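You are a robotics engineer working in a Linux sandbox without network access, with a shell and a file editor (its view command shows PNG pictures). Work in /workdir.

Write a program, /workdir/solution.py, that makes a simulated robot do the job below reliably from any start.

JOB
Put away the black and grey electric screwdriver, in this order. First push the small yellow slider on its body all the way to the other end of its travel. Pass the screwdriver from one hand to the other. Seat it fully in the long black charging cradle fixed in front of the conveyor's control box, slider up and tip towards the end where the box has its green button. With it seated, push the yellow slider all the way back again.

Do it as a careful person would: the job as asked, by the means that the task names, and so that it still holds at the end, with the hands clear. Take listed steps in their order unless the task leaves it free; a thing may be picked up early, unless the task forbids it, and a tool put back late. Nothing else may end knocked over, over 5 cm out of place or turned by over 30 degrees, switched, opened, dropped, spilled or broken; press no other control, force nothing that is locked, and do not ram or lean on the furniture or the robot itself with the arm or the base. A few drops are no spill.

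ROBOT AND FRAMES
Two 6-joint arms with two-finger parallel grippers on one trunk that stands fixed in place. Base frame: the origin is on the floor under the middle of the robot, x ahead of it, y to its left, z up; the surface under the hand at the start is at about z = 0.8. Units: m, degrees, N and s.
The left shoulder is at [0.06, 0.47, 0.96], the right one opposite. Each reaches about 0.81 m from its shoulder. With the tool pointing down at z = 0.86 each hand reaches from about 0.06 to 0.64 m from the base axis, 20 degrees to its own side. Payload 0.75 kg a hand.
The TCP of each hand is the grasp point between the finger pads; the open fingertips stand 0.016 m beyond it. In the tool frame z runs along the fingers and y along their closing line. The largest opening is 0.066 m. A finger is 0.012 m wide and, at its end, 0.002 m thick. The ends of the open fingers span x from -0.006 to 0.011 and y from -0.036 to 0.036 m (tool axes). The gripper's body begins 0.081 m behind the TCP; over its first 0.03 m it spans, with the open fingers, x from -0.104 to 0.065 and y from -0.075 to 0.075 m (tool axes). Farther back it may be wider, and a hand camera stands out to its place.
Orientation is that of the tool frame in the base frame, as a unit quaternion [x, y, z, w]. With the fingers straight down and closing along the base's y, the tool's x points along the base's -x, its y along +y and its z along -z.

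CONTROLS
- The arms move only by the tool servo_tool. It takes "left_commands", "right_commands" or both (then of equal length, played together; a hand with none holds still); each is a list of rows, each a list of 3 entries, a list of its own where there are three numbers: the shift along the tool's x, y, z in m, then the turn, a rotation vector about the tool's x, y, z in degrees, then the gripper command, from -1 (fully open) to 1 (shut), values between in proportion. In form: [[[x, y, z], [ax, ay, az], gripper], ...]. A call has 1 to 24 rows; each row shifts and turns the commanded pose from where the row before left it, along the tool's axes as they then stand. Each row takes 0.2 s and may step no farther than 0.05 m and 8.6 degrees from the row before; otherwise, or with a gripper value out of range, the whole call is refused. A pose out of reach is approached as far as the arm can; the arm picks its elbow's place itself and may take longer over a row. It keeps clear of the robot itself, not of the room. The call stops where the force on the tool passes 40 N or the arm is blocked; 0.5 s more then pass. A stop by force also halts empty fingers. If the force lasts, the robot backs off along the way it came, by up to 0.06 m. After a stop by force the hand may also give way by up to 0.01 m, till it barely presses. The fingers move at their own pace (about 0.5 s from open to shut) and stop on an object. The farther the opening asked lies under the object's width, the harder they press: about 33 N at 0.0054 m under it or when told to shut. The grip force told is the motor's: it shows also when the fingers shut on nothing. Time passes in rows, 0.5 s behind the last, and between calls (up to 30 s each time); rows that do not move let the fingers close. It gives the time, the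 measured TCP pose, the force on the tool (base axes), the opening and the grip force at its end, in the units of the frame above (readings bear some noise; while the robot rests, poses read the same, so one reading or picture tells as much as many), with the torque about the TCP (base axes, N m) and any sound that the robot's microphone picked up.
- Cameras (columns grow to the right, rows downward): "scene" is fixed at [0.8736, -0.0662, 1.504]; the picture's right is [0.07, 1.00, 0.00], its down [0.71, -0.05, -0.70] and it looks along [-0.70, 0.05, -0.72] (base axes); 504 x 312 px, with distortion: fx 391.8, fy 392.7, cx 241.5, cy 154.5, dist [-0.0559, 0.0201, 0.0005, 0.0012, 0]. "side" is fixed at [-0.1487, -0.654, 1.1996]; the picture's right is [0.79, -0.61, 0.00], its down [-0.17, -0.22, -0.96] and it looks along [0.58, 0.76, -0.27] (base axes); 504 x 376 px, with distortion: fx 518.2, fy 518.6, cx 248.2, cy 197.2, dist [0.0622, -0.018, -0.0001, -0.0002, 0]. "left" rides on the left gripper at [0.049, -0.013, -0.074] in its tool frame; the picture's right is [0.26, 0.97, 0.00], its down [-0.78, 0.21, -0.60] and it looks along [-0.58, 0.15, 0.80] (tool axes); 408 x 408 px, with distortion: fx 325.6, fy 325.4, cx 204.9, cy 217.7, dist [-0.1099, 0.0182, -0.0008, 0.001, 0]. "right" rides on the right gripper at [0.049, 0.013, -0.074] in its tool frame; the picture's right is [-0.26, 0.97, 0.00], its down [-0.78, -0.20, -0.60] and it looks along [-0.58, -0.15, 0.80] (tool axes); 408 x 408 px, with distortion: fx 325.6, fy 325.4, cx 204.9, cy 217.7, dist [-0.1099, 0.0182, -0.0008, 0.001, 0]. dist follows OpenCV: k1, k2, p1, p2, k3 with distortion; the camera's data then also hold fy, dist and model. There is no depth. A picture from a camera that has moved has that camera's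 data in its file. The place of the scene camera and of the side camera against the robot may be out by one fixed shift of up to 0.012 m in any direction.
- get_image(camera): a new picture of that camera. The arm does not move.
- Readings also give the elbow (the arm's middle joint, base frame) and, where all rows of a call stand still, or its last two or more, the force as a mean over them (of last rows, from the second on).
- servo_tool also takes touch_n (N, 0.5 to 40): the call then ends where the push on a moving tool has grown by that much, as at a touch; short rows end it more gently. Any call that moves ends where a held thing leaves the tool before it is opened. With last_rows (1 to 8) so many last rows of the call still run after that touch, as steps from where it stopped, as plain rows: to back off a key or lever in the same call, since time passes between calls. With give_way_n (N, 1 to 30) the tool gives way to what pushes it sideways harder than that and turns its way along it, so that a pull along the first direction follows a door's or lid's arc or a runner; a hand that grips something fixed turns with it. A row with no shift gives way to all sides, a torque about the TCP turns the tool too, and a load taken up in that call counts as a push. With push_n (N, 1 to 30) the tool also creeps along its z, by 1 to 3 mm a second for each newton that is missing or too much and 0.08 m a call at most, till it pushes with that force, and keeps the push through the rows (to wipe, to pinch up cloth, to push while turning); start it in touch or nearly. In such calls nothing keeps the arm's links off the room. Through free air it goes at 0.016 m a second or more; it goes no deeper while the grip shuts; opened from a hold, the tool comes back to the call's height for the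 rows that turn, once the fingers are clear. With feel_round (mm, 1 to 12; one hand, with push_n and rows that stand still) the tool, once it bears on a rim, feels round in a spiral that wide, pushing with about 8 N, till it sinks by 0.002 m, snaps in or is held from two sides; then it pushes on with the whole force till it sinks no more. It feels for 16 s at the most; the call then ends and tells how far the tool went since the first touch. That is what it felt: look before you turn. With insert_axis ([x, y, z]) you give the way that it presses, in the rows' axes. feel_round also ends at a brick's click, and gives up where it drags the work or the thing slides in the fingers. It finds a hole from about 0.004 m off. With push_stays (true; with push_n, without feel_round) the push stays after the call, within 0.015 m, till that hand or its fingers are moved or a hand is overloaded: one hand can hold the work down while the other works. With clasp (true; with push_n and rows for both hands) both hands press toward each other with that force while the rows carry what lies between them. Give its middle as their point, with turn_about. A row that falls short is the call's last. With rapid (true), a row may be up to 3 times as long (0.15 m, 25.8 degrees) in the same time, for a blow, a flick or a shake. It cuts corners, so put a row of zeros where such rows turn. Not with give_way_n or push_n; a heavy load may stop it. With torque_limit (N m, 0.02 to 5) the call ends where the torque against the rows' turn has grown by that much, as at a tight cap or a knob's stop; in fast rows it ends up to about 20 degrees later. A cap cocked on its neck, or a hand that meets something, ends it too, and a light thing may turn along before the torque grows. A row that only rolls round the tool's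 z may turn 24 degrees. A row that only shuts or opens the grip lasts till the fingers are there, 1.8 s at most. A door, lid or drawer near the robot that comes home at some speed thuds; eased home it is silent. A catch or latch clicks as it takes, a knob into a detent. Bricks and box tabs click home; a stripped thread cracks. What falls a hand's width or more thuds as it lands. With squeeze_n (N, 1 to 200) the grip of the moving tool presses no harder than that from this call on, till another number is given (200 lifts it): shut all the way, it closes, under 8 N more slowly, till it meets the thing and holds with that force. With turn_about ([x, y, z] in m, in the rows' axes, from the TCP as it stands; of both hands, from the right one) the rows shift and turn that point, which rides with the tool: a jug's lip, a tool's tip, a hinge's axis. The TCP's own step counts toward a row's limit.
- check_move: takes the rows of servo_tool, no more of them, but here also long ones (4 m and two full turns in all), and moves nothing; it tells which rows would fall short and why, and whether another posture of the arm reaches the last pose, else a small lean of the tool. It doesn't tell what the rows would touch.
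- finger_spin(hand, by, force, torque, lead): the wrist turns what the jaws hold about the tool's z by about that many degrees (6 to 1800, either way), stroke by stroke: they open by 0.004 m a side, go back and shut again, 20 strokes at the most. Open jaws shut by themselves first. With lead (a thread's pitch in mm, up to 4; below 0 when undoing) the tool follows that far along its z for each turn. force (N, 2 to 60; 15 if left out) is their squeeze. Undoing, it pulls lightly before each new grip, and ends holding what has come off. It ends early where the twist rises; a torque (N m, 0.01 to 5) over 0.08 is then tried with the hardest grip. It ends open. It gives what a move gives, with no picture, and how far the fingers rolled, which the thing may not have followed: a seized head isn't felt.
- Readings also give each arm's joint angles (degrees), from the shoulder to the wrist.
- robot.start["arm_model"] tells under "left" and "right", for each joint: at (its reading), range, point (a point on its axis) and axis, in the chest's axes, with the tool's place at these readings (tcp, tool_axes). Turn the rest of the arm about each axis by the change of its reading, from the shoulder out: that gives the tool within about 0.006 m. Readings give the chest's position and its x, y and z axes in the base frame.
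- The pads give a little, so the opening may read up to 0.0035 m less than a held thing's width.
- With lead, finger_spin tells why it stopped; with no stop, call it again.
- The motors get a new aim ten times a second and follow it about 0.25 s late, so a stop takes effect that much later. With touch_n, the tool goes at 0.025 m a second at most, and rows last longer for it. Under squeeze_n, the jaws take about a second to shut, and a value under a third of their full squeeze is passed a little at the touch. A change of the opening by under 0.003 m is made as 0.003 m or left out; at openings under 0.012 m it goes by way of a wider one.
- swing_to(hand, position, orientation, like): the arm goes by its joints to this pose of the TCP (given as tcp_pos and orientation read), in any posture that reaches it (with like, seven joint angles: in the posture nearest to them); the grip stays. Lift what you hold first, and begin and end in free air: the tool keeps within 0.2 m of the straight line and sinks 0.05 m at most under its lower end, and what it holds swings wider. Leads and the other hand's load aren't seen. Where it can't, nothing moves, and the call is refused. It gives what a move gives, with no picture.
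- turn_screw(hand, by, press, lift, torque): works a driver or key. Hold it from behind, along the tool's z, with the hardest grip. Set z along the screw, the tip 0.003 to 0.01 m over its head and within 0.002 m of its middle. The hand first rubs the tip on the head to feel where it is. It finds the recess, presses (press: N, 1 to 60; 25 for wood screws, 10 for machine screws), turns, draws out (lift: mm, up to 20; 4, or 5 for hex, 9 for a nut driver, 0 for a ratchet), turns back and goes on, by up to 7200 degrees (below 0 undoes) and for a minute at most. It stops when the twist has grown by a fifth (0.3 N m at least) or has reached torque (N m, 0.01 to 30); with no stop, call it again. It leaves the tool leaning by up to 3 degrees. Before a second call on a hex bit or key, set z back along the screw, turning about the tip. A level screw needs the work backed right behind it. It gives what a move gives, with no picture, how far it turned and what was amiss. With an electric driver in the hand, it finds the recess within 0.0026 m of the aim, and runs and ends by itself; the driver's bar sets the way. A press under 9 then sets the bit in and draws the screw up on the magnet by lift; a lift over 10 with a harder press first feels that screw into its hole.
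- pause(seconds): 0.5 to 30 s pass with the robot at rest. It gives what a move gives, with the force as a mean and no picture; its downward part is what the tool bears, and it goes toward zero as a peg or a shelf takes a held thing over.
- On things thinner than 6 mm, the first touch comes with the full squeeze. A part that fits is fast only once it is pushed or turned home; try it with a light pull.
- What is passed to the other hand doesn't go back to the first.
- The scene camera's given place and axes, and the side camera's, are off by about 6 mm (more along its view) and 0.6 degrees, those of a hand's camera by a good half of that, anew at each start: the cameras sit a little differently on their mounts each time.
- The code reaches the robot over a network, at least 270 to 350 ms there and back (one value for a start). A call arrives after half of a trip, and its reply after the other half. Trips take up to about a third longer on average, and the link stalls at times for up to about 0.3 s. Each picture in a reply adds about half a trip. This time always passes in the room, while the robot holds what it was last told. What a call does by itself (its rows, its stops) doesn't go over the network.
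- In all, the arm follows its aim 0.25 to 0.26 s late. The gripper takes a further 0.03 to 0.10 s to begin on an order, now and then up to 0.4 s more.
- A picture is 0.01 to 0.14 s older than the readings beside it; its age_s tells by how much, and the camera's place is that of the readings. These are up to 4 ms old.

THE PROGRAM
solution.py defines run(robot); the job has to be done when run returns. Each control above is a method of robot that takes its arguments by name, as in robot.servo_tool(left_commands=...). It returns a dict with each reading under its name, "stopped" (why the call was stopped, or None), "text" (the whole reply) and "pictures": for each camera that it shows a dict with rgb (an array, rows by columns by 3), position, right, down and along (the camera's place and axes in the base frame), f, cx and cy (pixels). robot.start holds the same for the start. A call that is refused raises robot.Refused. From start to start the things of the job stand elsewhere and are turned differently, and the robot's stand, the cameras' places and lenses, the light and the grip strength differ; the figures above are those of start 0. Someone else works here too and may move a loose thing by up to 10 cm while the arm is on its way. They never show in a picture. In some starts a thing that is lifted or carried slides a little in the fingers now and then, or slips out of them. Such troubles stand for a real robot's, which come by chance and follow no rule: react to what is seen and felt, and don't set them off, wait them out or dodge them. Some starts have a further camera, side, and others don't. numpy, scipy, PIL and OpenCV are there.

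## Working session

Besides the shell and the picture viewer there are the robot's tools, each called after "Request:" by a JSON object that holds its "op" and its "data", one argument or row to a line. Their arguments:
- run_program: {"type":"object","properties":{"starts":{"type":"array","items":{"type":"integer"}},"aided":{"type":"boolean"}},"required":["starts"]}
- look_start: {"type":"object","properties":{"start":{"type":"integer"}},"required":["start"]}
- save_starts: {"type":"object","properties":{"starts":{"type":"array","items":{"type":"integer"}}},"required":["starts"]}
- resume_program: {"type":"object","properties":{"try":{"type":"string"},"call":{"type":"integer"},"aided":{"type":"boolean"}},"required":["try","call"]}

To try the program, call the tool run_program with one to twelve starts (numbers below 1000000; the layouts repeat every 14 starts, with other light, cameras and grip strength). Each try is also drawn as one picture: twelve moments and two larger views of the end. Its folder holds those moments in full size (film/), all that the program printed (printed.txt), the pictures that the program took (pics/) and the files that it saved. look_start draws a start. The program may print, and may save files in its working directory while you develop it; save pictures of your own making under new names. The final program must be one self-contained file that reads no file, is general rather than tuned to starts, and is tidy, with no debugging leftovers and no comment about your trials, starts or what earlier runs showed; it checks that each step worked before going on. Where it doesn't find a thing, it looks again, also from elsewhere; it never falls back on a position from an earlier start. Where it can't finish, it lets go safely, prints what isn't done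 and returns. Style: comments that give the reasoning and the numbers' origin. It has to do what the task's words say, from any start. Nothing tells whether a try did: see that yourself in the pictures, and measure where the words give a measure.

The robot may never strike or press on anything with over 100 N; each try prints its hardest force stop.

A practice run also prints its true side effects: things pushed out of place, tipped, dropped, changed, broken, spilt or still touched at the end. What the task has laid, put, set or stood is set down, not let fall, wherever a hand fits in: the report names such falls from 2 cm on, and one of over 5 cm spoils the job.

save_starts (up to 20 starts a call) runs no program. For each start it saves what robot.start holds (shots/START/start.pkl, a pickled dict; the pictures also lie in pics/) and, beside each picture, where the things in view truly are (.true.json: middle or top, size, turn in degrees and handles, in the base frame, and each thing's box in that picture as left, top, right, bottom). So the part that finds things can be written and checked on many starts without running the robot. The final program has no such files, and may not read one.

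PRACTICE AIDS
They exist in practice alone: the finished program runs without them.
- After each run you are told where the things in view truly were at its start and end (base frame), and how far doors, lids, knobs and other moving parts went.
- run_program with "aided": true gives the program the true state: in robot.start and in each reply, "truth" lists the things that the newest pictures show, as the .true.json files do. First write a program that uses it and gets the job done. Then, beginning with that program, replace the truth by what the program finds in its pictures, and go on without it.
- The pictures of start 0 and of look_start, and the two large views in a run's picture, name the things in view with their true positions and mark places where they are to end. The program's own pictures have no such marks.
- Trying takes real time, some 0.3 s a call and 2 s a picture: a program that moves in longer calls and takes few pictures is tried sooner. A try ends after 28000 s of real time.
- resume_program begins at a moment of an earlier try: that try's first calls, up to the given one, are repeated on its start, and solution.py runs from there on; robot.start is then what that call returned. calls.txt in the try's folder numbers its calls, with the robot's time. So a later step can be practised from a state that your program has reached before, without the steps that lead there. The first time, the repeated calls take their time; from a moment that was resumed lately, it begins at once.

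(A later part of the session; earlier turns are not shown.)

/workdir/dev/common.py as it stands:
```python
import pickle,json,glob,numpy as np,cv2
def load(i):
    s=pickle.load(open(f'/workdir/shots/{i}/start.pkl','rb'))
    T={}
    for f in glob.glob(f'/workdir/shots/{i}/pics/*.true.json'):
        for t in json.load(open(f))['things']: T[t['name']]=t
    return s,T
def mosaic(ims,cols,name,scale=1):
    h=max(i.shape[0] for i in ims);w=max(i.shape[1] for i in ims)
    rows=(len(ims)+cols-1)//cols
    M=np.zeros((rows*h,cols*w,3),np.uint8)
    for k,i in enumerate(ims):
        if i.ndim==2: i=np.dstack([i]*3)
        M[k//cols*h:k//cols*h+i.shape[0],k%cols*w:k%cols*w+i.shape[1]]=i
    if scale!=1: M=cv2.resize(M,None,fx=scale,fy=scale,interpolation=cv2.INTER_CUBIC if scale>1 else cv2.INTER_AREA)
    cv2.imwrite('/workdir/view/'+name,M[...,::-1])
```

View /workdir/view/a.png

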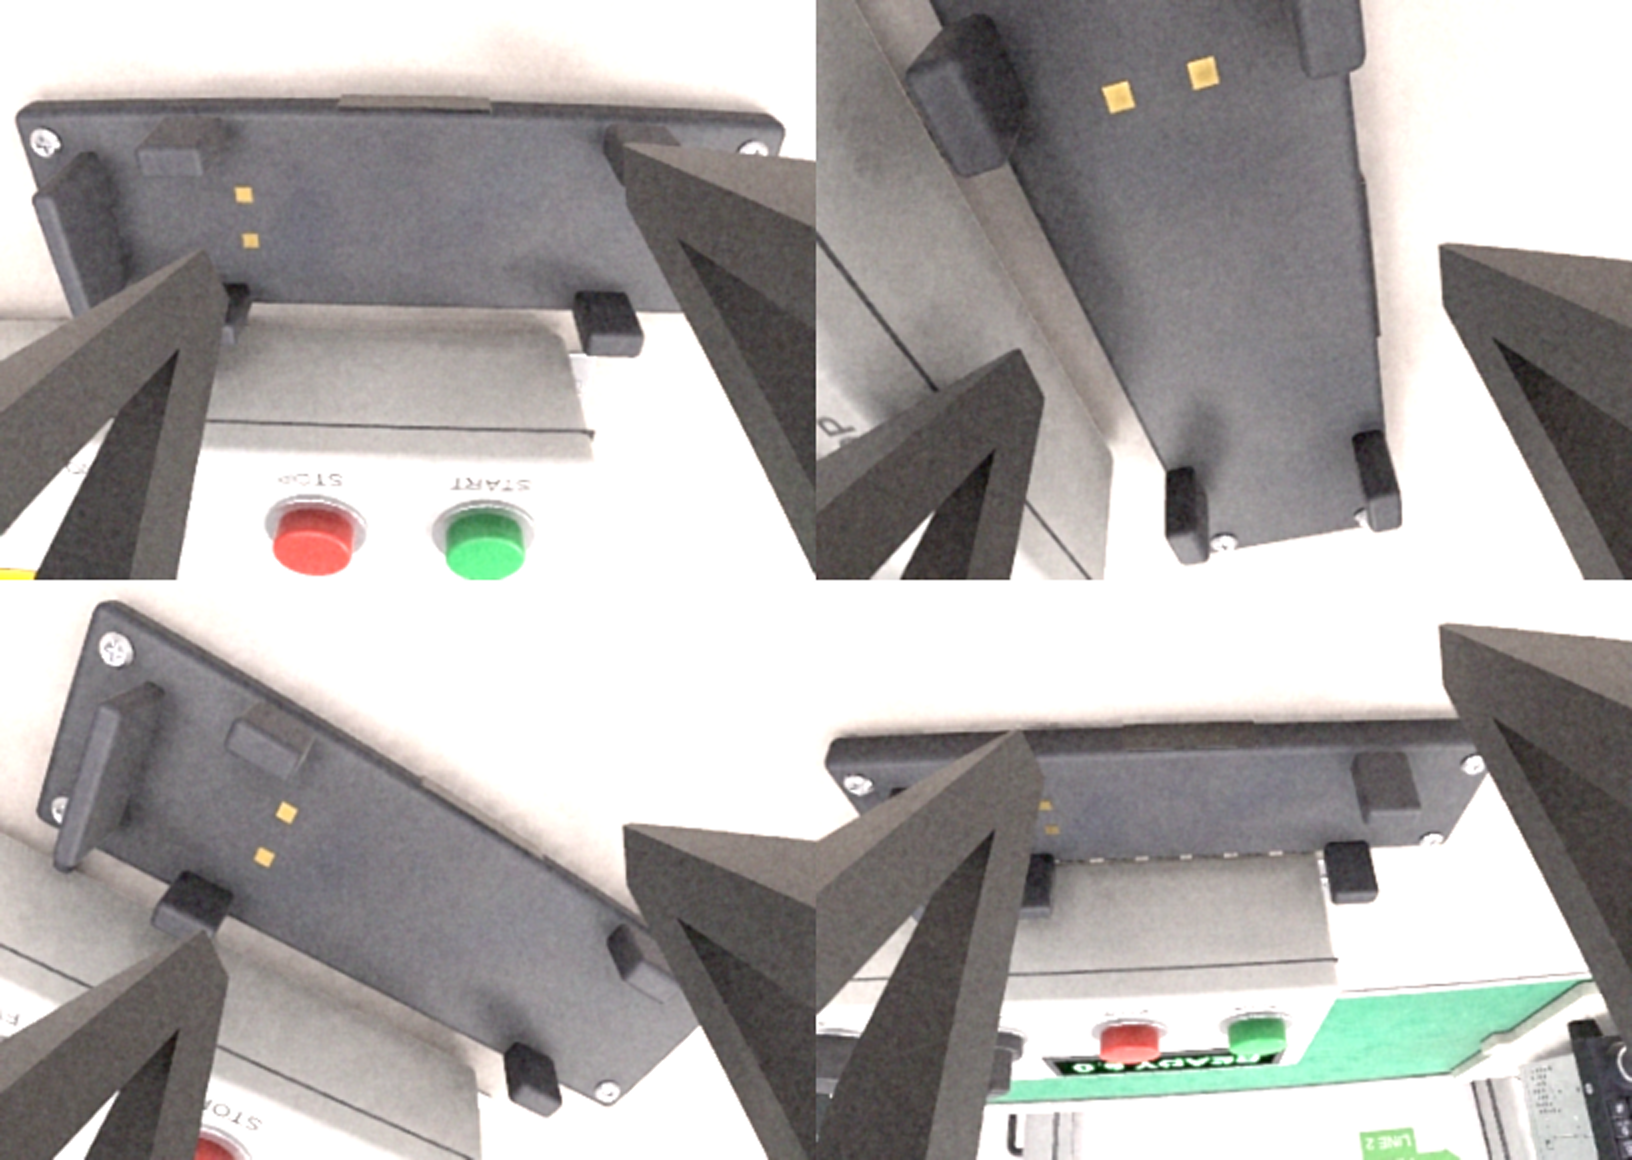

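```bash
cd /workdir/dev; cat >> common.py <<'E'
from scipy.spatial.transform import Rotation as Rot
from scipy.optimize import least_squares
np.set_printoptions(precision=4,suppress=True,linewidth=160)
def camR(p):
    R=np.column_stack([p['right'],p['down'],p['along']]);u,_,v=np.linalg.svd(R);return u@v
def projc(p,X):
    X=np.atleast_2d(X);x=X[:,0]/X[:,2];y=X[:,1]/X[:,2];k1,k2,p1,p2,k3=p['dist'];r2=x*x+y*y
    g=1+k1*r2+k2*r2**2+k3*r2**3
    return np.column_stack([p['f']*(x*g+2*p1*x*y+p2*(r2+2*x*x))+p['cx'],p['fy']*(y*g+p1*(r2+2*y*y)+2*p2*x*y)+p['cy']])
def proj(p,X,R=None,t=None):
    R=camR(p) if R is None else R;t=p['position'] if t is None else t
    return projc(p,(np.atleast_2d(X)-t)@R)
def rayc(p,uv):
    K=np.array([[p['f'],0,p['cx']],[0,p['fy'],p['cy']],[0,0,1]])
    n=cv2.undistortPointsIter(np.array(uv,float).reshape(-1,1,2),K,np.array(p['dist']),None,None,(3,30,1e-9)).reshape(-1,2)
    return np.column_stack([n,np.ones(len(n))])
E
cat > ba1.py <<'E'
from common import *
s,L=pickle.load(open('../runs/002_start0/log.pkl','rb'))
P=[e[2]['pictures']['right'] for e in L if e[0]=='pic' and e[1]=='right'][1:10]
M=[e[4] for e in L if e[0]=='move' and e[1]=='right'][:9]
o=[dict(Snr=(98,159),Snf=(347,101),Cn=(168,161),Cf=(174,176),R=(218,277),G=(282,267)),
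dict(Snr=(430,121),Cn=(530,147),Cf=(533,170),R=(565,319),G=(650,321)),
dict(Cn=(1029,31),Cf=(1007,37),Sff=(1034,215),Snf=(1088,204),R=(896,123)),
dict(Cn=(1441,34),Cf=(1413,41),Sff=(1445,247),Snf=(1508,237),R=(1270,152)),
dict(Cn=(193,444),Cf=(151,456),Sff=(204,679)),
dict(Cn=(617,420),Cf=(592,427),Sff=(625,654),Snf=(693,641),R=(443,502)),
dict(Snr=(873,442),Cn=(959,524),Cf=(948,546),Sff=(1119,663),G=(992,734)),
dict(Snr=(1244,610),Snf=(1552,600),Sff=(1532,638),Cf=(1342,633),R=(1381,739),G=(1444,735)),
dict(Snr=(62,992),Cn=(143,1019),Cf=(144,1041),Sff=(360,1075),R=(158,1189),G=(249,1197))]
obs=[]
for k,d in enumerate(o):
    im=P[k]['rgb'].astype(float)
    for n,(u,v) in d.items():
        u-=408*(k%4);v-=408*(k//4)
        if n[0]=='S': m=cv2.GaussianBlur(im.mean(2),(0,0),0.8)>88
        elif n[0]=='C': m=cv2.GaussianBlur(im[...,0]-im[...,2],(0,0),0.7); m=m>m[v,u]*.5
        elif n=='R': m=im[...,0]>1.8*im[...,1]
        else: m=im[...,1]>1.5*im[...,0]
        m=cv2.morphologyEx(m.astype(np.uint8),cv2.MORPH_CLOSE,np.ones((2,2))) if 0 else m.astype(np.uint8)
        if n[0]=='S':
            yy,xx=np.mgrid[:408,:408];m=m*(np.hypot(xx-u,yy-v)<7);ys,xs=np.nonzero(m)
        else:
            _,lab=cv2.connectedComponents(m);ys,xs=np.nonzero(lab==lab[v,u])
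        c=(xs.mean(),ys.mean())
        if np.hypot(c[0]-u,c[1]-v)>3: print('bad',k,n,c,u,v);c=(u,v)
        obs.append((k,n,c,1 if n[0] in 'SC' else .5))
def add(k,tile,a,**d):
    for n,(u,v) in d.items(): obs.append((k,n,((u-816*(tile%2)+.5)/2-.5,(v-580*(tile//2)+.5)/2-.5+a),.4))
add(1,0,50,Pnr=(172,160),Pff=(613,342),Wn=(43,196),Knr=(15,113),Knf=(786,126))
add(4,1,0,Pfr=(958,117),Pff=(1190,545),Pnf=(1383,510))
add(6,2,0,Pnr=(263,751),Pfr=(183,926),Pff=(535,1095),Wn=(110,704),Wf=(64,868),Knr=(99,607),Kff=(609,1107),Kfr=(36,812))
add(7,3,100,Pnf=(1392,800),Pff=(1354,897),Knr=(824,762))
for k,d in {0:dict(Pnr=(143,155),Pfr=(166,214),Pnf=(309,119),Pff=(312,184),Kff=None,Knr=(86,151),Knf=(359,88)),8:dict(Pnr=(117,995),Pfr=(121,1080),Pff=(314,1091)),2:dict(Pfr=(967,31),Pff=(1019,196),Pnf=(1088,183)),3:dict(Pfr=(1361,35),Pff=(1426,229),Pnf=(1513,213)),5:dict(Pff=(601,620),Pnf=(695,602))}.items():
    for n,c in d.items():
        if c: obs.append((k,n,(c[0]-408*(k%4),c[1]-408*(k//4)),.3))
names=sorted({n for _,n,_,_ in obs})
X0=[]
for n in names:
    k,_,c,_=[x for x in obs if x[1]==n][0];r=camR(P[k])@rayc(P[k],c)[0];z=.87 if n in'RG' else .812
    X0.append(P[k]['position']+r*(z-P[k]['position'][2])/r[2])
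def unp(x):
    X=dict(zip(names,x[:3*len(names)].reshape(-1,3)));C=x[3*len(names):].reshape(-1,6);return X,C
def res(x):
    X,C=unp(x);r=[]
    for k,n,c,w in obs:
        D=Rot.from_rotvec(C[k,:3]).as_matrix();tcp=np.array(M[k]['right_tcp_pos'])
        r+=list(w*(proj(P[k],X[n],D@camR(P[k]),tcp+C[k,3:]+D@(P[k]['position']-tcp))[0]-c))
    r+=list((C[:,:3]/.1).ravel())+list((C[:,3:]/.02).ravel())
    r+=list((X['G'][:2]-[.588,-.148])/.0005)+list((X['R'][:2]-[.588,-.195])/.0005)+[(X['G'][2]-.868)/.001,(X['G'][2]-X['R'][2])/.0002]
    r+=[(X[n][2]-.8122)/.0003 for n in('Cn','Cf')]+[(X[n][2]-.813)/.0003 for n in('Snr','Snf','Sff')]
    r+=[((X['Cn']+X['Cf'])[0]/2-.517)/.0003,((X['Snf']+X['Sff'])[0]/2-.517)/.0003,(X['Snr']-X['Snf'])[0]/.0002,(X['Sff']-X['Snf'])[1]/.0002]
    return np.array(r)
f=least_squares(res,np.r_[np.ravel(X0),np.zeros(54)],x_scale=.01,loss='soft_l1')
X,C=unp(f.x);print('rms',np.sqrt(np.mean(f.fun**2)))
for n in names: print(n,np.round((X[n]-[.517,-.15,.8])*1000,1))
for k in range(9): print(np.round(np.degrees(C[k,:3]),1),np.round(C[k,3:]*1000,1),M[k]['right_joint angles'])
E
python3 ba1.py; cat ../runs/002_start0/pics/004_right.json
```

```text
bad 7 G (np.float64(199.4061433447099), np.float64(334.4311717861206)) 220 327
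rms 0.2800333938339579
Cf [  7.1 -65.5  12.2]
Cn [ -7.1 -65.5  12.2]
G [70.9  2.1 67. ]
Kff [11.2 50.7 39.9]
Kfr [-20.8 -94.1  92.2]
Knf [-28.3  76.9   8. ]
Knr [ -29.  -125.8    9.3]
Pff [25.3 35.7 31.8]
Pfr [ 25.6 -75.4  32.1]
Pnf [-25.6  37.6  28.7]
Pnr [-24.4 -75.5  30.4]
R [ 71.1 -45.1  67. ]
Sff [22.5 67.4 13.1]
Snf [-22.5  67.4  13. ]
Snr [ -22.5 -117.9   13. ]
Wf [-42.8 -74.8 134. ]
Wn [ -18.8 -107.1   36.9]
[-1.9 -2.2  0.1] [-1.3  2.4  2.9] [37.3, 29.5, 0.0, 67.4, 0.2, 83.7, 37.2]
[-2.  -1.6  0.1] [0.7 2.9 3.3] [35.2, 36.8, 0.0, 66.3, 0.3, 77.0, 20.2]
[-2.3 -2.  -0. ] [1.2 3.  3.2] [31.7, 38.9, 0.0, 51.3, 0.3, 89.6, -58.1]
[-2.4 -2.3  0.2] [1.  3.2 3.3] [31.6, 40.0, 0.0, 57.6, 0.3, 81.6, -58.3]
[-3.1 -2.1  0.4] [-0.3  2.1  1.3] [26.7, 38.7, 0.0, 71.6, 14.6, 65.3, -69.0]
[-1.9 -2.2 -0.4] [1.2 4.8 4.3] [38.7, 62.6, 0.0, 15.2, -11.3, 110.7, -54.6]
[-2.4 -1.1  0.3] [1.4 2.4 3.5] [33.0, 35.4, 0.0, 68.3, 0.9, 77.3, -12.9]
[-2.  -1.6  0.2] [-2.8  8.5  3.2] [43.4, 19.2, 0.0, 103.3, -12.8, 41.3, 36.9]
[-2.  -0.8 -0.6] [2.1 3.1 1.7] [32.6, 64.1, 0.0, 14.4, 9.0, 122.3, 20.5]
{"position": [0.4057, -0.1567, 1.0302], "right": [0.2542, 0.9671, -0.0045], "down": [0.78, -0.2022, 0.5922], "along": [0.5719, -0.1542, -0.8057], "f": 325.6, "cx": 204.9, "cy": 217.7, "fy": 325.4, "dist": [-0.1099, 0.0182, -0.0008, 0.001, 0], "model": "radial", "age_s": 0.025}
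```

```bash
cd /workdir/dev; cat > kin.py <<'E'
from common import *
J=[0,1,3,4,5,6]
def rotv(v): return cv2.Rodrigues(np.asarray(v,float))[0]
class Kin:
    def __init__(s,start,h):
        m=start['arm_model'][h];C=np.array(start['chest position'])
        s.at=np.array(m['at'])[J];s.pt=np.array(m['point'])[J]+C;s.ax=np.array(m['axis'])[J];s.ax/=np.linalg.norm(s.ax,axis=1)[:,None]
        s.tcp=np.array(m['tcp'])+C;u,_,v=np.linalg.svd(np.array(m['tool_axes']).T);s.R=u@v
    def fk(s,q,jac=False):
        R=np.eye(3);t=np.zeros(3);A=[];P=[]
        for k in range(6):
            A.append(R@s.ax[k]);P.append(R@s.pt[k]+t)
            D=rotv(s.ax[k]*np.radians(q[k]-s.at[k]));t=t+R@(s.pt[k]-D@s.pt[k]);R=R@D
        p=R@s.tcp+t
        if jac: A=np.array(A);P=np.array(P);return p,R@s.R,np.vstack([np.cross(A,p-P).T,A.T]),A,P
        return p,R@s.R
    def ik(s,p,R,q):
        q=np.array(q,float)
        for _ in range(40):
            pp,RR,Jm,_,_=s.fk(q,True);e=np.r_[p-pp,Rot.from_matrix(R@RR.T).as_rotvec()]
            if np.abs(e).max()<1e-6:break
            q+=np.degrees(np.linalg.solve(Jm.T@Jm+1e-5*np.eye(6),Jm.T@e))
        return q
def pose(r,h): return np.array(r[h+'_tcp_pos']),Rot.from_quat(r[h+'_orientation']).as_matrix()
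E
python3 -c "
from kin import *
np.set_printoptions(precision=2)
s,L=pickle.load(open('../runs/002_start0/log.pkl','rb'))
K={h:Kin(s,h) for h in('left','right')}
last={h:np.array(s[h+'_joint angles'])[J] for h in K}
for e in L:
    if e[0]!='move':continue
    _,h,p,R,r=e;q=np.array(r[h+'_joint angles'])[J];pm,Rm=pose(r,h);pf,Rf=K[h].fk(q)
    qc=K[h].ik(p,R,q);qm=K[h].ik(pm,Rm,q)
    print(h[0],(pf-pm)*1000,Rot.from_matrix(Rf@Rm.T).as_rotvec(degrees=True),'dq',np.round(q-last[h]),'lag',qc-qm);last[h]=q
"
```

```text
l [ 0.11  0.28 -0.25] [ 0.01 -0.02 -0.07] dq [-16. -24.  31.  -0.  -7. -16.] lag [-0.41 -1.32  0.77  0.01 -0.03 -0.52]
r [ 0.08 -0.4  -0.28] [0.02 0.09 0.03] dq [-15.   8.  -6.   0.  -3. -15.] lag [-0.3   0.15  0.57 -0.1  -1.23 -0.29]
r [-0.09  0.25  0.62] [ 0.11 -0.04 -0.04] dq [ -2.   7.  -1.   0.  -7. -17.] lag [-0.11  0.65 -0.34 -0.21 -0.46 -0.13]
r [-0.2   0.43 -0.4 ] [-0.08  0.15  0.08] dq [ -4.   2. -15.   0.  13. -78.] lag [-0.15  0.5  -0.18 -0.33  0.08 -0.47]
r [ 0.91 -0.02  0.45] [-0.01 -0.12 -0.02] dq [-0.  1.  6.  0. -8. -0.] lag [-0.12  0.46  1.03 -0.41 -0.77 -0.22]
r [ 0.31 -0.    0.08] [-0.07 -0.08 -0.05] dq [ -5.  -1.  14.  14. -16. -11.] lag [-0.12 -1.83  0.83  0.09 -0.72 -0.04]
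r [ 0.26  0.2  -0.43] [ 0.01 -0.02  0.04] dq [ 12.  24. -56. -26.  45.  14.] lag [ 0.43  1.99 -3.16 -1.28  1.77 -0.23]
r [-0.17  0.44  0.21] [0.14 0.   0.11] dq [ -6. -27.  53.  12. -33.  42.] lag [ 0.26 -1.4  -0.09 -0.79  0.46  0.98]
r [ 0.27 -0.43 -0.07] [-0.01  0.   -0.14] dq [ 10. -16.  35. -14. -36.  50.] lag [ 0.68 -1.11  0.17 -1.69  0.48  1.69]
r [-0.17  0.34 -0.34] [-0.03  0.12  0.12] dq [-11.  45. -89.  22.  81. -16.] lag [ -0.23 -14.82  31.34  -2.25 -13.27  -3.04]
r [0.44 0.25 0.23] [-0.07  0.02  0.09] dq [  3. -78. 100.  -9. -44.  15.] lag [-0.19  2.59 -5.62 -0.41  5.43 -0.22]
l [ 0.16  0.04 -0.37] [ 0.07 -0.03  0.08] dq [ 18.  39. -42.   0.   2.  28.] lag [ 0.16  0.5  -0.15 -0.02 -0.09  0.3 ]
l [-0.03 -0.28  0.52] [-0.13 -0.   -0.04] dq [  6.  -0.  13.   0. -11.   6.] lag [ 0.18 -2.06  1.04  0.11 -0.58  0.17]
l [-0.29 -0.2   0.12] [-0.05 -0.03  0.06] dq [-2.  1.  2.  0. -6. -2.] lag [-0.02  0.51  0.63  0.05 -0.48 -0.02]
l [0.45 0.12 0.37] [-0.15 -0.09  0.02] dq [ -6.  -0.  -3.  -0.   6. -95.] lag [-0.28 -1.75  0.05  0.3  -0.13 -0.51]
l [ 0.06 -0.08  0.46] [-0.18 -0.08  0.02] dq [ -6. -13.  31.  20. -31. -30.] lag [-0.24 -1.68  1.37  0.85 -1.05 -0.59]
l [0.05 0.06 0.02] [ 0.09 -0.11 -0.02] dq [  7.  16. -34. -20.  30. -59.] lag [ 0.24  0.43  0.07 -0.18 -0.21 -0.38]
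l [-0.08  0.33  0.05] [ 0.08  0.03 -0.11] dq [-4.  8. -9. -0.  2. -4.] lag [-0.2   0.57 -0.28  0.03 -0.13 -0.54]
```

```bash
cd /workdir; { cat <<'E'
import numpy as np, pickle, time, cv2
from scipy.spatial.transform import Rotation as Rot
E
tail -n +2 dev/kin.py
cat <<'E'
LOG=[]
def down(yaw=0,pitch=0,roll=0):
    return Rot.from_euler('z',yaw,degrees=True).as_matrix()@np.diag([-1.,1,-1])@Rot.from_euler('YX',[pitch,roll],degrees=True).as_matrix()
def run(robot):
    s=robot.start;H=('left','right')
    K={h:Kin(s,h) for h in H}
    qc={h:K[h].at.copy() for h in H}
    def movej(Q,still=1,n=None,**kw):
        n=n or int(max(1,max(np.ceil(np.abs(Q[h]-qc[h]).max()/4) for h in Q)))
        rows={}
        for h in Q:
            p0,R0=K[h].fk(qc[h]);rr=[]
            for k in range(1,n+1):
                p,R=K[h].fk(qc[h]+(Q[h]-qc[h])*k/n)
                rr.append([(R0.T@(p-p0)).tolist(),Rot.from_matrix(R0.T@R).as_rotvec(degrees=True).tolist(),-1]);p0,R0=p,R
            rows[h+'_commands']=rr+[[[0,0,0],[0,0,0],-1]]*still;qc[h]=np.array(Q[h])
        for a in range(0,n+still,24): r=robot.servo_tool(**{k:v[a:a+24] for k,v in rows.items()},**kw)
        LOG.append(dict(qc={h:qc[h].copy() for h in H},r=r,pics={}))
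    def pic(c): LOG[-1]['pics'][c]=robot.get_image(camera=c)['pictures'][c]
    T={t['name']:t for t in s['truth']}
    c=np.array(T['charging cradle']['top']);d=np.array(T['electric screwdriver']['centre']);yaw=T['electric screwdriver']['yaw']
    a=np.array([np.cos(np.radians(yaw)),np.sin(np.radians(yaw)),0])
    q0={'right':K['right'].ik(c+(-0.07,-0.04,0.12),down(15,-15),qc['right']),'left':K['left'].ik(d-0.05*a+(0,0,0.1),down(yaw),qc['left'])}
    movej(q0);pic('left');pic('right')
    rng=np.random.default_rng(0)
    for k in range(40):
        m=[3,1.5,0.7,2][k%4]
        movej({h:qc[h]+rng.normal(size=6)*m*np.array([.6,.8,1,1,1,1])+(q0[h]-qc[h])*.4 for h in H},still=1,n=3)
        if k%3==0: pic('left');pic('right')
        if k%10==0: LOG[-1]['later']=robot.pause(seconds=2)
    pickle.dump((s,LOG),open('log.pkl','wb'))
E
} > solution.py
```

```text
(no output)
```

Request:
{"op": "run_program", "data": {
  "starts": [2,11,3],
  "aided": true
}}

```text
start 2: the program ran to its end; ended at 99 s after 75 calls; force stops 0; side effects: none; picture: runs/003_start2/film.png
truly, at the start (base frame, m): screwdriver direction slider middle [0.351, 0.341, 0.841], slid to 0.0 (shut 0.0, open 0.009); electric screwdriver middle [0.362, 0.305, 0.819], turned -73.0 degrees; charging cradle top [0.517, -0.1, 0.812], turned -90.0 degrees; screwdriver chuck middle [0.334, 0.4, 0.819], slid to -0.0 (shut 0.0, open 0.003); screwdriver bit middle [0.327, 0.425, 0.819], turned to -0.0 degrees (shut 0.0, open 360.0); green start button middle [0.588, -0.098, 0.866], slid to -0.0 (shut 0.0, open 0.004); red stop button middle [0.588, -0.145, 0.866], slid to -0.0 (shut 0.0, open 0.004); belt direction switch middle [0.588, -0.197, 0.87], turned to 45.0 degrees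 (shut -45.0, open 45.0); steel screw dish middle [0.605, 0.184, 0.809], turned -90.0 degrees; belt speed dial middle [0.588, -0.252, 0.87], turned to 0.0 degrees (shut -135.0, open 135.0)
truly, at the end (base frame, m): screwdriver direction slider middle [0.351, 0.341, 0.841], slid to 0.0 (shut 0.0, open 0.009); electric screwdriver middle [0.362, 0.305, 0.819], turned -73.0 degrees; charging cradle top [0.517, -0.1, 0.812], turned -90.0 degrees; screwdriver chuck middle [0.334, 0.4, 0.819], slid to -0.0 (shut 0.0, open 0.003); red stop button middle [0.588, -0.145, 0.866], slid to -0.0 (shut 0.0, open 0.004); green start button middle [0.588, -0.098, 0.866], slid to -0.0 (shut 0.0, open 0.004); screwdriver bit middle [0.327, 0.425, 0.819], turned to -0.0 degrees (shut 0.0, open 360.0); belt direction switch middle [0.588, -0.197, 0.87], turned to 45.0 degrees (shut -45.0, open 45.0); belt speed dial middle [0.588, -0.252, 0.87], turned to 0.0 degrees (shut -135.0, open 135.0); main switch middle [0.642, -0.24, 0.87], turned to 90.0 degrees (shut 0.0, open 90.0); emergency stop button middle [0.615, -0.313, 0.884], slid to 0.0 (shut 0.0, open 0.006); pan head screw middle [0.595, 0.192, 0.807], turned -62.0 degrees; pan head screw middle [0.603, 0.204, 0.807], turned 9.0 degrees; pan head screw middle [0.605, 0.191, 0.807], turned 155.0 degrees; steel screw dish middle [0.605, 0.184, 0.809], turned -90.0 degrees; pan head screw middle [0.602, 0.178, 0.807], turned 19.0 degrees
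truly, parts that move: screwdriver direction slider slides from 0 (shut) to 9 (open) mm: 0 at the start, 0 to 0 on the way, 0 at the end; screwdriver chuck slides from 0 (shut) to 3 (open) mm: -0 at the start, -0 to -0 on the way, -0 at the end; screwdriver bit turns from 0 (shut) to 360 (open) degrees: -0 at the start, -0 to -0 on the way, -0 at the end; green start button slides from 0 (shut) to 4 (open) mm: -0 at the start, -0 to -0 on the way, -0 at the end; red stop button slides from 0 (shut) to 4 (open) mm: -0 at the start, -0 to -0 on the way, -0 at the end; belt direction switch turns from -45 (shut) to 45 (open) degrees: 45 at the start, 45 to 45 on the way, 45 at the end; belt speed dial turns from -135 (shut) to 135 (open) degrees: 0 at the start, 0 to 0 on the way, 0 at the end; main switch turns from 0 (shut) to 90 (open) degrees: 90 at the start, 90 to 90 on the way, 90 at the end

start 11: the program ran to its end; ended at 98 s after 75 calls; force stops 0; side effects: none; picture: runs/003_start11/film.png
truly, at the start (base frame, m): screwdriver direction slider middle [0.339, 0.331, 0.841], slid to 0.0 (shut 0.0, open 0.009); electric screwdriver middle [0.376, 0.331, 0.819], turned 0.0 degrees; charging cradle top [0.567, -0.1, 0.812], turned -90.0 degrees; green start button middle [0.638, -0.098, 0.866], slid to -0.0 (shut 0.0, open 0.004); red stop button middle [0.638, -0.145, 0.866], slid to -0.0 (shut 0.0, open 0.004); yellow code scanner middle [0.585, 0.66, 0.813], turned -90.0 degrees; pan head screw middle [0.644, 0.212, 0.807], turned -62.0 degrees; pan head screw middle [0.653, 0.225, 0.807], turned 9.0 degrees; pan head screw middle [0.641, 0.2, 0.807], turned 137.0 degrees; pan head screw middle [0.655, 0.211, 0.807], turned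 155.0 degrees; steel screw dish middle [0.655, 0.204, 0.809], turned -90.0 degrees; pan head screw middle [0.652, 0.198, 0.807], turned 19.0 degrees; belt direction switch middle [0.638, -0.197, 0.87], turned to 45.0 degrees (shut -45.0, open 45.0); pan head screw middle [0.665, 0.2, 0.807], turned 142.0 degrees; pan head screw middle [0.67, 0.19, 0.807], turned 168.0 degrees
truly, at the end (base frame, m): screwdriver direction slider middle [0.339, 0.331, 0.841], slid to 0.0 (shut 0.0, open 0.009); electric screwdriver middle [0.376, 0.331, 0.819], turned 0.0 degrees; charging cradle top [0.567, -0.1, 0.812], turned -90.0 degrees; red stop button middle [0.638, -0.145, 0.866], slid to -0.0 (shut 0.0, open 0.004); green start button middle [0.638, -0.098, 0.866], slid to -0.0 (shut 0.0, open 0.004); belt direction switch middle [0.638, -0.197, 0.87], turned to 45.0 degrees (shut -45.0, open 45.0); belt speed dial middle [0.638, -0.252, 0.87], turned to 0.0 degrees (shut -135.0, open 135.0); main switch middle [0.692, -0.24, 0.87], turned to 90.0 degrees (shut 0.0, open 90.0); emergency stop button middle [0.665, -0.313, 0.884], slid to 0.0 (shut 0.0, open 0.006); pan head screw middle [0.641, 0.2, 0.807], turned 137.0 degrees; pan head screw middle [0.644, 0.212, 0.807], turned -62.0 degrees; pan head screw middle [0.653, 0.225, 0.807], turned 9.0 degrees; pan head screw middle [0.655, 0.211, 0.807], turned 155.0 degrees; pan head screw middle [0.652, 0.198, 0.807], turned 19.0 degrees; steel screw dish middle [0.655, 0.204, 0.809], turned -90.0 degrees; pan head screw middle [0.669, 0.222, 0.807], turned 61.0 degrees
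truly, parts that move: screwdriver direction slider slides from 0 (shut) to 9 (open) mm: 0 at the start, 0 to 0 on the way, 0 at the end; green start button slides from 0 (shut) to 4 (open) mm: -0 at the start, -0 to -0 on the way, -0 at the end; red stop button slides from 0 (shut) to 4 (open) mm: -0 at the start, -0 to -0 on the way, -0 at the end; belt direction switch turns from -45 (shut) to 45 (open) degrees: 45 at the start, 45 to 45 on the way, 45 at the end; belt speed dial turns from -135 (shut) to 135 (open) degrees: 0 at the start, 0 to 0 on the way, 0 at the end; main switch turns from 0 (shut) to 90 (open) degrees: 90 at the start, 90 to 90 on the way, 90 at the end; emergency stop button slides from 0 (shut) to 6 (open) mm: 0 at the start, 0 to 0 on the way, 0 at the end; screwdriver chuck slides from 0 (shut) to 3 (open) mm: -0 at the start, -0 to -0 on the way, -0 at the end

start 3: the program ran to its end; ended at 94 s after 75 calls; force stops 0; side effects: none; picture: runs/003_start3/film.png
truly, at the start (base frame, m): screwdriver direction slider middle [0.326, 0.14, 0.841], slid to 0.0 (shut 0.0, open 0.009); electric screwdriver middle [0.354, 0.117, 0.819], turned -39.0 degrees; charging cradle top [0.517, -0.1, 0.812], turned -90.0 degrees; screwdriver chuck middle [0.277, 0.179, 0.819], slid to -0.0 (shut 0.0, open 0.003); green start button middle [0.588, -0.098, 0.866], slid to -0.0 (shut 0.0, open 0.004); screwdriver bit middle [0.257, 0.195, 0.819], turned to 0.0 degrees (shut 0.0, open 360.0); red stop button middle [0.588, -0.145, 0.866], slid to -0.0 (shut 0.0, open 0.004); belt direction switch middle [0.588, -0.197, 0.87], turned to 45.0 degrees (shut -45.0, open 45.0); pan head screw middle [0.594, 0.201, 0.807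], turned -62.0 degrees; pan head screw middle [0.603, 0.214, 0.807], turned 9.0 degrees; steel screw dish middle [0.605, 0.193, 0.809], turned -90.0 degrees; pan head screw middle [0.616, 0.201, 0.807], turned -68.0 degrees; belt speed dial middle [0.588, -0.252, 0.87], turned to 0.0 degrees (shut -135.0, open 135.0); main switch middle [0.642, -0.24, 0.87], turned to 90.0 degrees (shut 0.0, open 90.0); emergency stop button middle [0.615, -0.313, 0.884], slid to 0.0 (shut 0.0, open 0.006); small white edge block middle [0.761, 0.277, 0.809], turned -90.0 degrees
truly, at the end (base frame, m): screwdriver direction slider middle [0.326, 0.14, 0.841], slid to 0.0 (shut 0.0, open 0.009); electric screwdriver middle [0.354, 0.117, 0.819], turned -39.0 degrees; charging cradle top [0.517, -0.1, 0.812], turned -90.0 degrees; screwdriver chuck middle [0.277, 0.179, 0.819], slid to -0.0 (shut 0.0, open 0.003); red stop button middle [0.588, -0.145, 0.866], slid to -0.0 (shut 0.0, open 0.004); green start button middle [0.588, -0.098, 0.866], slid to -0.0 (shut 0.0, open 0.004); screwdriver bit middle [0.257, 0.195, 0.819], turned to 0.0 degrees (shut 0.0, open 360.0); belt direction switch middle [0.588, -0.197, 0.87], turned to 45.0 degrees (shut -45.0, open 45.0); belt speed dial middle [0.588, -0.252, 0.87], turned to 0.0 degrees (shut -135.0, open 135.0); main switch middle [0.642, -0.24, 0.87], turned to 90.0 degrees (shut 0.0, open 90.0); emergency stop button middle [0.615, -0.313, 0.884], slid to 0.0 (shut 0.0, open 0.006); pan head screw middle [0.594, 0.201, 0.807], turned -62.0 degrees; steel screw dish middle [0.605, 0.193, 0.809], turned -90.0 degrees; pan head screw middle [0.605, 0.2, 0.807], turned 155.0 degrees; pan head screw middle [0.616, 0.201, 0.807],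 turned -68.0 degrees; pan head screw middle [0.619, 0.211, 0.807], turned 61.0 degrees
truly, parts that move: screwdriver direction slider slides from 0 (shut) to 9 (open) mm: 0 at the start, 0 to 0 on the way, 0 at the end; screwdriver chuck slides from 0 (shut) to 3 (open) mm: -0 at the start, -0 to -0 on the way, -0 at the end; green start button slides from 0 (shut) to 4 (open) mm: -0 at the start, -0 to -0 on the way, -0 at the end; screwdriver bit turns from 0 (shut) to 360 (open) degrees: 0 at the start, 0 to 0 on the way, 0 at the end; red stop button slides from 0 (shut) to 4 (open) mm: -0 at the start, -0 to -0 on the way, -0 at the end; belt direction switch turns from -45 (shut) to 45 (open) degrees: 45 at the start, 45 to 45 on the way, 45 at the end; belt speed dial turns from -135 (shut) to 135 (open) degrees: 0 at the start, 0 to 0 on the way, 0 at the end; main switch turns from 0 (shut) to 90 (open) degrees: 90 at the start, 90 to 90 on the way, 90 at the end
```

```bash
ls /workdir/runs; python3 -c "import matplotlib; print(matplotlib.__version__)"
```

```text
002_start0
003_start11
003_start2
003_start3Traceback (most recent call last):
  File "<string>", line 1, in <module>
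    import matplotlib; print(matplotlib.__version__)
    ^^^^^^^^^^^^^^^^^
ModuleNotFoundError: No module named 'matplotlib'
```

```bash
cd /workdir/dev; cat >> common.py <<'E'
def scatter(sets,W=300,H=240,title=''):
    im=np.full((H,W,3),255,np.uint8);X=np.concatenate([s[0] for s in sets]);Y=np.concatenate([s[1] for s in sets])
    x0,x1,y0,y1=X.min(),X.max(),Y.min(),Y.max();f=lambda x,y:(int(10+(x-x0)/(x1-x0+1e-9)*(W-20)),int(H-10-(y-y0)/(y1-y0+1e-9)*(H-30)))
    cv2.line(im,f(x0,0),f(x1,0),(180,)*3);cv2.line(im,f(0,y0),f(0,y1),(180,)*3)
    C=[(255,0,0),(255,140,0),(0,150,0),(0,200,200),(0,0,255),(160,0,200),(0,0,0),(120,120,0)]
    for k,s in enumerate(sets):
        for x,y in zip(*s): cv2.circle(im,f(x,y),2,C[k%8],-1)
    cv2.putText(im,f'{title} x[{x0:.2f},{x1:.2f}] y[{y0:.2f},{y1:.2f}]',(2,12),0,.4,(0,0,0));return im
E
python3 -c "
from kin import *
np.set_printoptions(precision=2)
D=[]
for f in sorted(glob.glob('../runs/003*/log.pkl')):
  s,L=pickle.load(open(f,'rb'))
  for h in('left','right'):
    K=Kin(s,h);last=K.at;d=[]
    for e in L:
        r=e['r'];q=np.array(r[h+'_joint angles'])[J];q=K.ik(*pose(r,h),q);Jm=K.fk(q,True)[2]
        d.append((q-last,e['qc'][h]-q,Jm.T@np.r_[r[h+'_wrist_force'],r[h+'_torque']]));last=q
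        if 'later' in e: last=K.ik(*pose(e['later'],h),q)
        if 'later' in e and h=='right': print((pose(e['later'],h)[0]-pose(r,h)[0])*1000,end=' ')
    d=np.array(d)[1:];D.append(d);print('\n',f,h,q)
    F=[np.polyfit(d[:,2,j],d[:,1,j],1) for j in range(6)]
    print('deg/Nm',np.array(F)[:,0],'off',np.array(F)[:,1],'res',np.array([np.std(np.polyval(F[j],d[:,2,j])-d[:,1,j]) for j in range(6)]))
mosaic([scatter([(d[:,0,j],d[:,1,j]) for d in D],title=str(j)) for j in range(6)]+[scatter([(d[:,2,j],d[:,1,j]) for d in D],title='tau') for j in range(6)],6,'a.png')
"
```

```text
 ../runs/003_start11/log.pkl left [ 27.56  -2.33 118.36  -0.81  59.83  30.42]
deg/Nm [-0.39 -0.17 -0.11 -0.36 -0.01 -1.54] off [ 0.01 -0.22 -0.02  0.22 -0.04 -0.16] res [0.16 0.62 0.2  0.15 0.26 0.23]
[0.5 0.8 0.6] [0.8 0.4 1.9] [-0.4 -0.3 -1.1] [0.4 0.2 0.6] 
 ../runs/003_start11/log.pkl right [38.74 32.89 71.98 -5.98 57.6  27.28]
deg/Nm [-0.1  -0.05 -0.07 -0.32 -0.02 -1.53] off [ 0.24 -0.12 -0.26 -0.85  0.1   0.4 ] res [0.14 0.92 0.32 0.18 0.29 0.21]

 ../runs/003_start2/log.pkl left [ 22.33  -0.39 116.1   -0.98  60.72 -47.63]
deg/Nm [-0.31 -0.19 -0.1  -0.19 -0.03 -0.23] off [-0.02 -0.27  0.06  0.1  -0.17 -0.09] res [0.12 0.67 0.2  0.2  0.21 0.27]
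[0.8 1.1 0.8] [0.8 0.4 1.1] [-0.4 -0.1 -0.9] [ 0.9 -0.1  1.2] 
 ../runs/003_start2/log.pkl right [42.67 25.44 84.35 -7.12 53.15 32.43]
deg/Nm [-0.06 -0.16 -0.09 -0.12 -0.04 -0.73] off [ 0.1  -0.07 -0.14 -0.7   0.06  0.26] res [0.14 0.85 0.21 0.2  0.25 0.19]

 ../runs/003_start3/log.pkl left [51.61 17.25 92.98 -0.8  66.18 15.36]
deg/Nm [-0.26 -0.24 -0.1  -0.51 -0.02 -1.5 ] off [-0.06 -0.42 -0.03  0.51 -0.04 -0.27] res [0.11 0.74 0.18 0.19 0.27 0.19]
[0.5 0.8 0.6] [ 1.3 -0.1  1.4] [ 0.  -0.5 -0.8] [ 0.2 -0.1  0.6] 
 ../runs/003_start3/log.pkl right [42.68 25.4  84.26 -7.12 53.3  32.55]
deg/Nm [-0.2  -0.18 -0.08 -0.19 -0.04 -1.97] off [ 0.06 -0.12 -0.09 -0.36  0.01  0.11] res [0.15 0.83 0.2  0.22 0.21 0.23]
```

View /workdir/view/a.png

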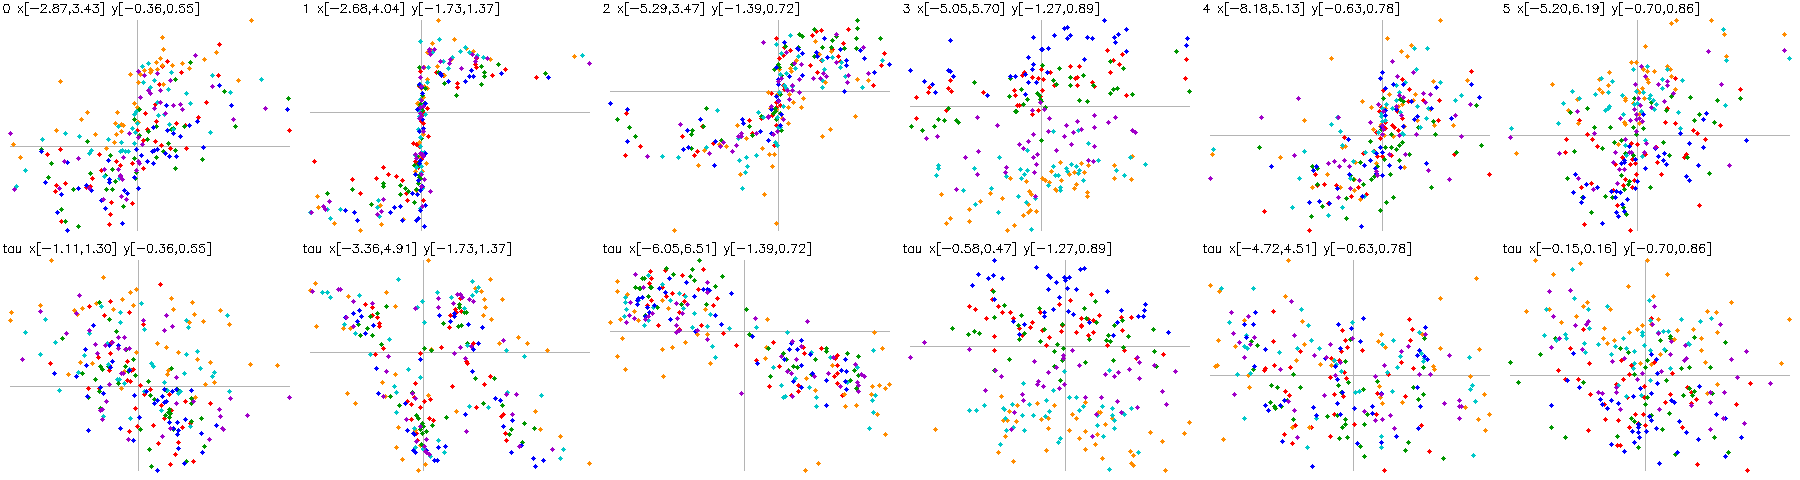

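```bash
cd /workdir/dev; python3 -c "
from kin import *
np.set_printoptions(precision=2,formatter={'float':lambda x:'%5.2f'%x})
f='../runs/003_start2/log.pkl'
s,L=pickle.load(open(f,'rb'))
h='right'
K=Kin(s,h);last=K.at;lc=K.at
for e in L[:24]:
  for r in [e['r']]+([e['later']] if 'later' in e else []):
    q=np.array(r[h+'_joint angles'])[J];Jm=K.fk(q,True)[2]
    print(r['time'],'dc',e['qc'][h]-lc,'dq',q-last,'lag',e['qc'][h]-q,'tau',(Jm[:3].T@r[h+'_wrist_force'])[:3],'e',np.round(1000*(K.fk(e['qc'][h])[0]-pose(r,h)[0]),1).tolist());last=q;lc=e['qc'][h]
"
```

```text
4.6 dc [-21.18 -15.96 40.54 -8.05 -38.46 -32.95] dq [-21.10 -14.72 40.48 -7.28 -38.24 -33.02] lag [-0.08 -1.24  0.06 -0.77 -0.22  0.07] tau [ 0.62 -0.99 -6.23] e [2.7, -1.0, 11.4]
7.4 dc [ 2.35  2.27 -2.11 -3.80 -1.87  0.12] dq [ 2.00  0.00 -1.10 -3.90 -2.20 -0.20] lag [ 0.27  1.03 -0.95 -0.67  0.11  0.39] tau [-0.91  1.09  5.26] e [2.6, 3.0, -3.6]
11.3 dc [ 0.00  0.00  0.00  0.00  0.00  0.00] dq [ 0.00  0.10 -0.30  0.00  0.00  0.00] lag [ 0.27  0.93 -0.65 -0.67  0.11  0.39] tau [-0.60  0.28  3.68] e [1.8, 1.9, -4.4]
13.1 dc [-0.57  0.34  0.65  3.57 -0.25  0.48] dq [-0.30  0.50  0.00  3.40 -0.20  0.60] lag [-0.00  0.77  0.00 -0.50  0.06  0.27] tau [ 0.07  0.38  2.34] e [0.6, -1.3, -6.7]
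14.7 dc [-1.14 -1.16  0.47  0.47  1.00  0.01] dq [-1.10  0.00  0.40  0.70  0.80 -0.20] lag [-0.04 -0.39  0.08 -0.73  0.26  0.48] tau [ 0.22  0.30 -1.28] e [0.9, -2.6, 3.0]
16.3 dc [ 1.36  0.67  0.92 -0.72  3.36  3.68] dq [ 1.10  0.00  0.60 -0.70  3.40  3.50] lag [ 0.22  0.28  0.40 -0.75  0.22  0.65] tau [-0.49 -1.66 -2.29] e [-1.9, -1.9, -4.3]
19.1 dc [-3.12  0.10  1.31  2.28 -4.45 -3.70] dq [-2.70  0.00  1.40  2.00 -4.00 -3.10] lag [-0.20  0.38  0.32 -0.47 -0.23  0.05] tau [ 0.49 -2.81 -3.78] e [1.3, -3.0, -5.1]
20.8 dc [ 1.87  0.70  0.45 -4.02  0.96  0.79] dq [ 1.60  0.20  0.50 -3.90  0.50  0.60] lag [ 0.07  0.88  0.26 -0.60  0.24  0.24] tau [-0.58 -2.56 -2.32] e [-1.0, -2.7, -8.9]
22.5 dc [-0.28 -0.05 -0.55  0.45  0.23 -1.31] dq [-0.20  0.20  0.00  0.50  0.20 -1.30] lag [-0.01  0.63 -0.28 -0.65  0.27  0.23] tau [ 0.04 -0.16  1.30] e [1.8, -1.1, -3.7]
25.1 dc [-0.53  1.37 -1.33 -0.76  0.90  2.04] dq [-0.40  1.20 -1.00 -0.70  0.90  1.80] lag [-0.14  0.80 -0.61 -0.71  0.27  0.47] tau [-0.07  0.42  3.20] e [3.5, -1.4, -4.0]
26.8 dc [-0.27 -4.28  2.69 -2.83 -2.10  1.02] dq [-0.40 -2.00  1.70 -2.60 -1.50  1.00] lag [-0.01 -1.48  0.38 -0.93 -0.32  0.49] tau [ 0.47 -0.42 -5.75] e [2.4, -1.8, 11.5]
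28.5 dc [ 0.76 -0.90  1.13  3.23  2.15  0.50] dq [ 0.60 -1.10  1.40  2.90  1.60  0.70] lag [ 0.14 -1.27  0.10 -0.60  0.22  0.29] tau [ 0.28  0.83 -3.94] e [0.5, -0.7, 10.7]
31.2 dc [-0.77  0.52 -1.85  0.13 -0.71 -1.26] dq [-0.70  0.00 -1.10  0.40 -0.30 -1.20] lag [ 0.08 -0.76 -0.65 -0.87 -0.18  0.23] tau [-0.11  3.02  2.76] e [4.9, 1.7, 10.3]
34.0 dc [ 0.00  0.00  0.00  0.00  0.00  0.00] dq [ 0.00 -0.10 -0.10  0.00 -0.10  0.00] lag [ 0.08 -0.66 -0.55 -0.87 -0.08  0.23] tau [ 0.48  1.86  1.29] e [4.1, 1.3, 9.2]
35.7 dc [-2.70  2.13 -0.04  1.65  1.05 -0.18] dq [-2.60  0.40  0.00  1.50  0.70 -0.20] lag [-0.02  1.08 -0.59 -0.72  0.27  0.25] tau [ 0.13 -0.50  1.90] e [2.7, -1.5, -6.2]
37.4 dc [ 0.70 -0.49 -3.25 -1.39 -0.15 -5.33] dq [ 0.50  0.20 -3.20 -1.40  0.00 -5.20] lag [ 0.17  0.39 -0.63 -0.71  0.12  0.12] tau [-0.37 -0.38  1.34] e [2.7, 1.0, 0.1]
40.0 dc [ 0.46 -0.78  3.32  0.62  0.08 -0.97] dq [ 0.30  0.00  2.50  0.80  0.20 -1.20] lag [ 0.34 -0.39  0.19 -0.89 -0.01  0.35] tau [-0.06 -0.03 -1.94] e [-0.7, 0.2, 2.2]
41.7 dc [ 1.01 -0.27 -1.76  1.17 -1.44  1.48] dq [ 1.20  0.00 -1.10  0.90 -1.10  1.30] lag [ 0.15 -0.65 -0.47 -0.62 -0.35  0.53] tau [-0.28  2.16  1.97] e [3.3, 2.6, 8.5]
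43.4 dc [-0.22  2.15  0.68 -0.97 -3.40 -1.56] dq [-0.10  0.70  0.10 -0.40 -3.80 -1.40] lag [ 0.02  0.79  0.10 -1.19  0.06  0.37] tau [ 0.64 -3.20 -1.96] e [1.2, -2.8, -7.8]
46.2 dc [-0.41  0.47 -2.29 -1.47 -2.97  3.87] dq [-0.50  0.70 -2.10 -1.60 -2.20  3.50] lag [ 0.11  0.57 -0.08 -1.06 -0.71  0.73] tau [ 0.11  0.83  5.41] e [3.2, 0.2, -3.9]
47.9 dc [ 0.73  1.65 -0.56  1.83  2.74  0.98] dq [ 0.70  1.40 -0.40  1.40  1.90  1.60] lag [ 0.14  0.82 -0.24 -0.63  0.13  0.12] tau [-0.30  1.03  4.05] e [0.8, -0.4, -5.9]
49.5 dc [ 0.04 -1.40  0.49  1.18  2.64 -0.37] dq [ 0.00  0.00  0.20  1.10  2.10 -0.50] lag [ 0.18 -0.59  0.05 -0.56  0.67  0.25] tau [ 0.49 -0.37 -4.07] e [-0.9, -1.5, 4.7]
52.2 dc [-1.21 -3.11 -2.89 -2.17 -5.33 -2.40] dq [-1.00 -2.20 -2.30 -1.80 -4.30 -2.40] lag [-0.03 -1.50 -0.54 -0.93 -0.36  0.25] tau [ 0.32  3.68  2.44] e [4.6, 0.9, 18.5]
53.9 dc [ 0.09  6.15  0.83 -3.04  3.62  0.73] dq [-0.10  3.90  0.10 -3.10  3.00  0.80] lag [ 0.16  0.75  0.19 -0.87  0.26  0.18] tau [-0.90 -1.55 -0.34] e [-0.6, -2.2, -8.0]
56.7 dc [ 0.00  0.00  0.00  0.00  0.00  0.00] dq [ 0.00  0.10  0.00  0.00  0.10  0.00] lag [ 0.16  0.65  0.19 -0.87  0.16  0.18] tau [-0.11 -1.56 -0.18] e [-0.2, -2.1, -7.1]
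58.4 dc [-0.00  0.38  0.41  1.16 -0.03  0.03] dq [ 0.00  0.10  0.50  0.90 -0.10  0.00] lag [ 0.16  0.93  0.10 -0.61  0.23  0.22] tau [ 0.06 -2.89 -2.32] e [-0.9, -2.0, -9.2]
61.0 dc [ 1.90 -2.00  0.76  0.44  0.90  0.52] dq [ 1.80  0.10  0.30  0.50  1.00  0.60] lag [ 0.26 -1.18  0.56 -0.67  0.13  0.14] tau [ 0.62  0.09 -3.97] e [-1.7, -0.5, 7.5]
```

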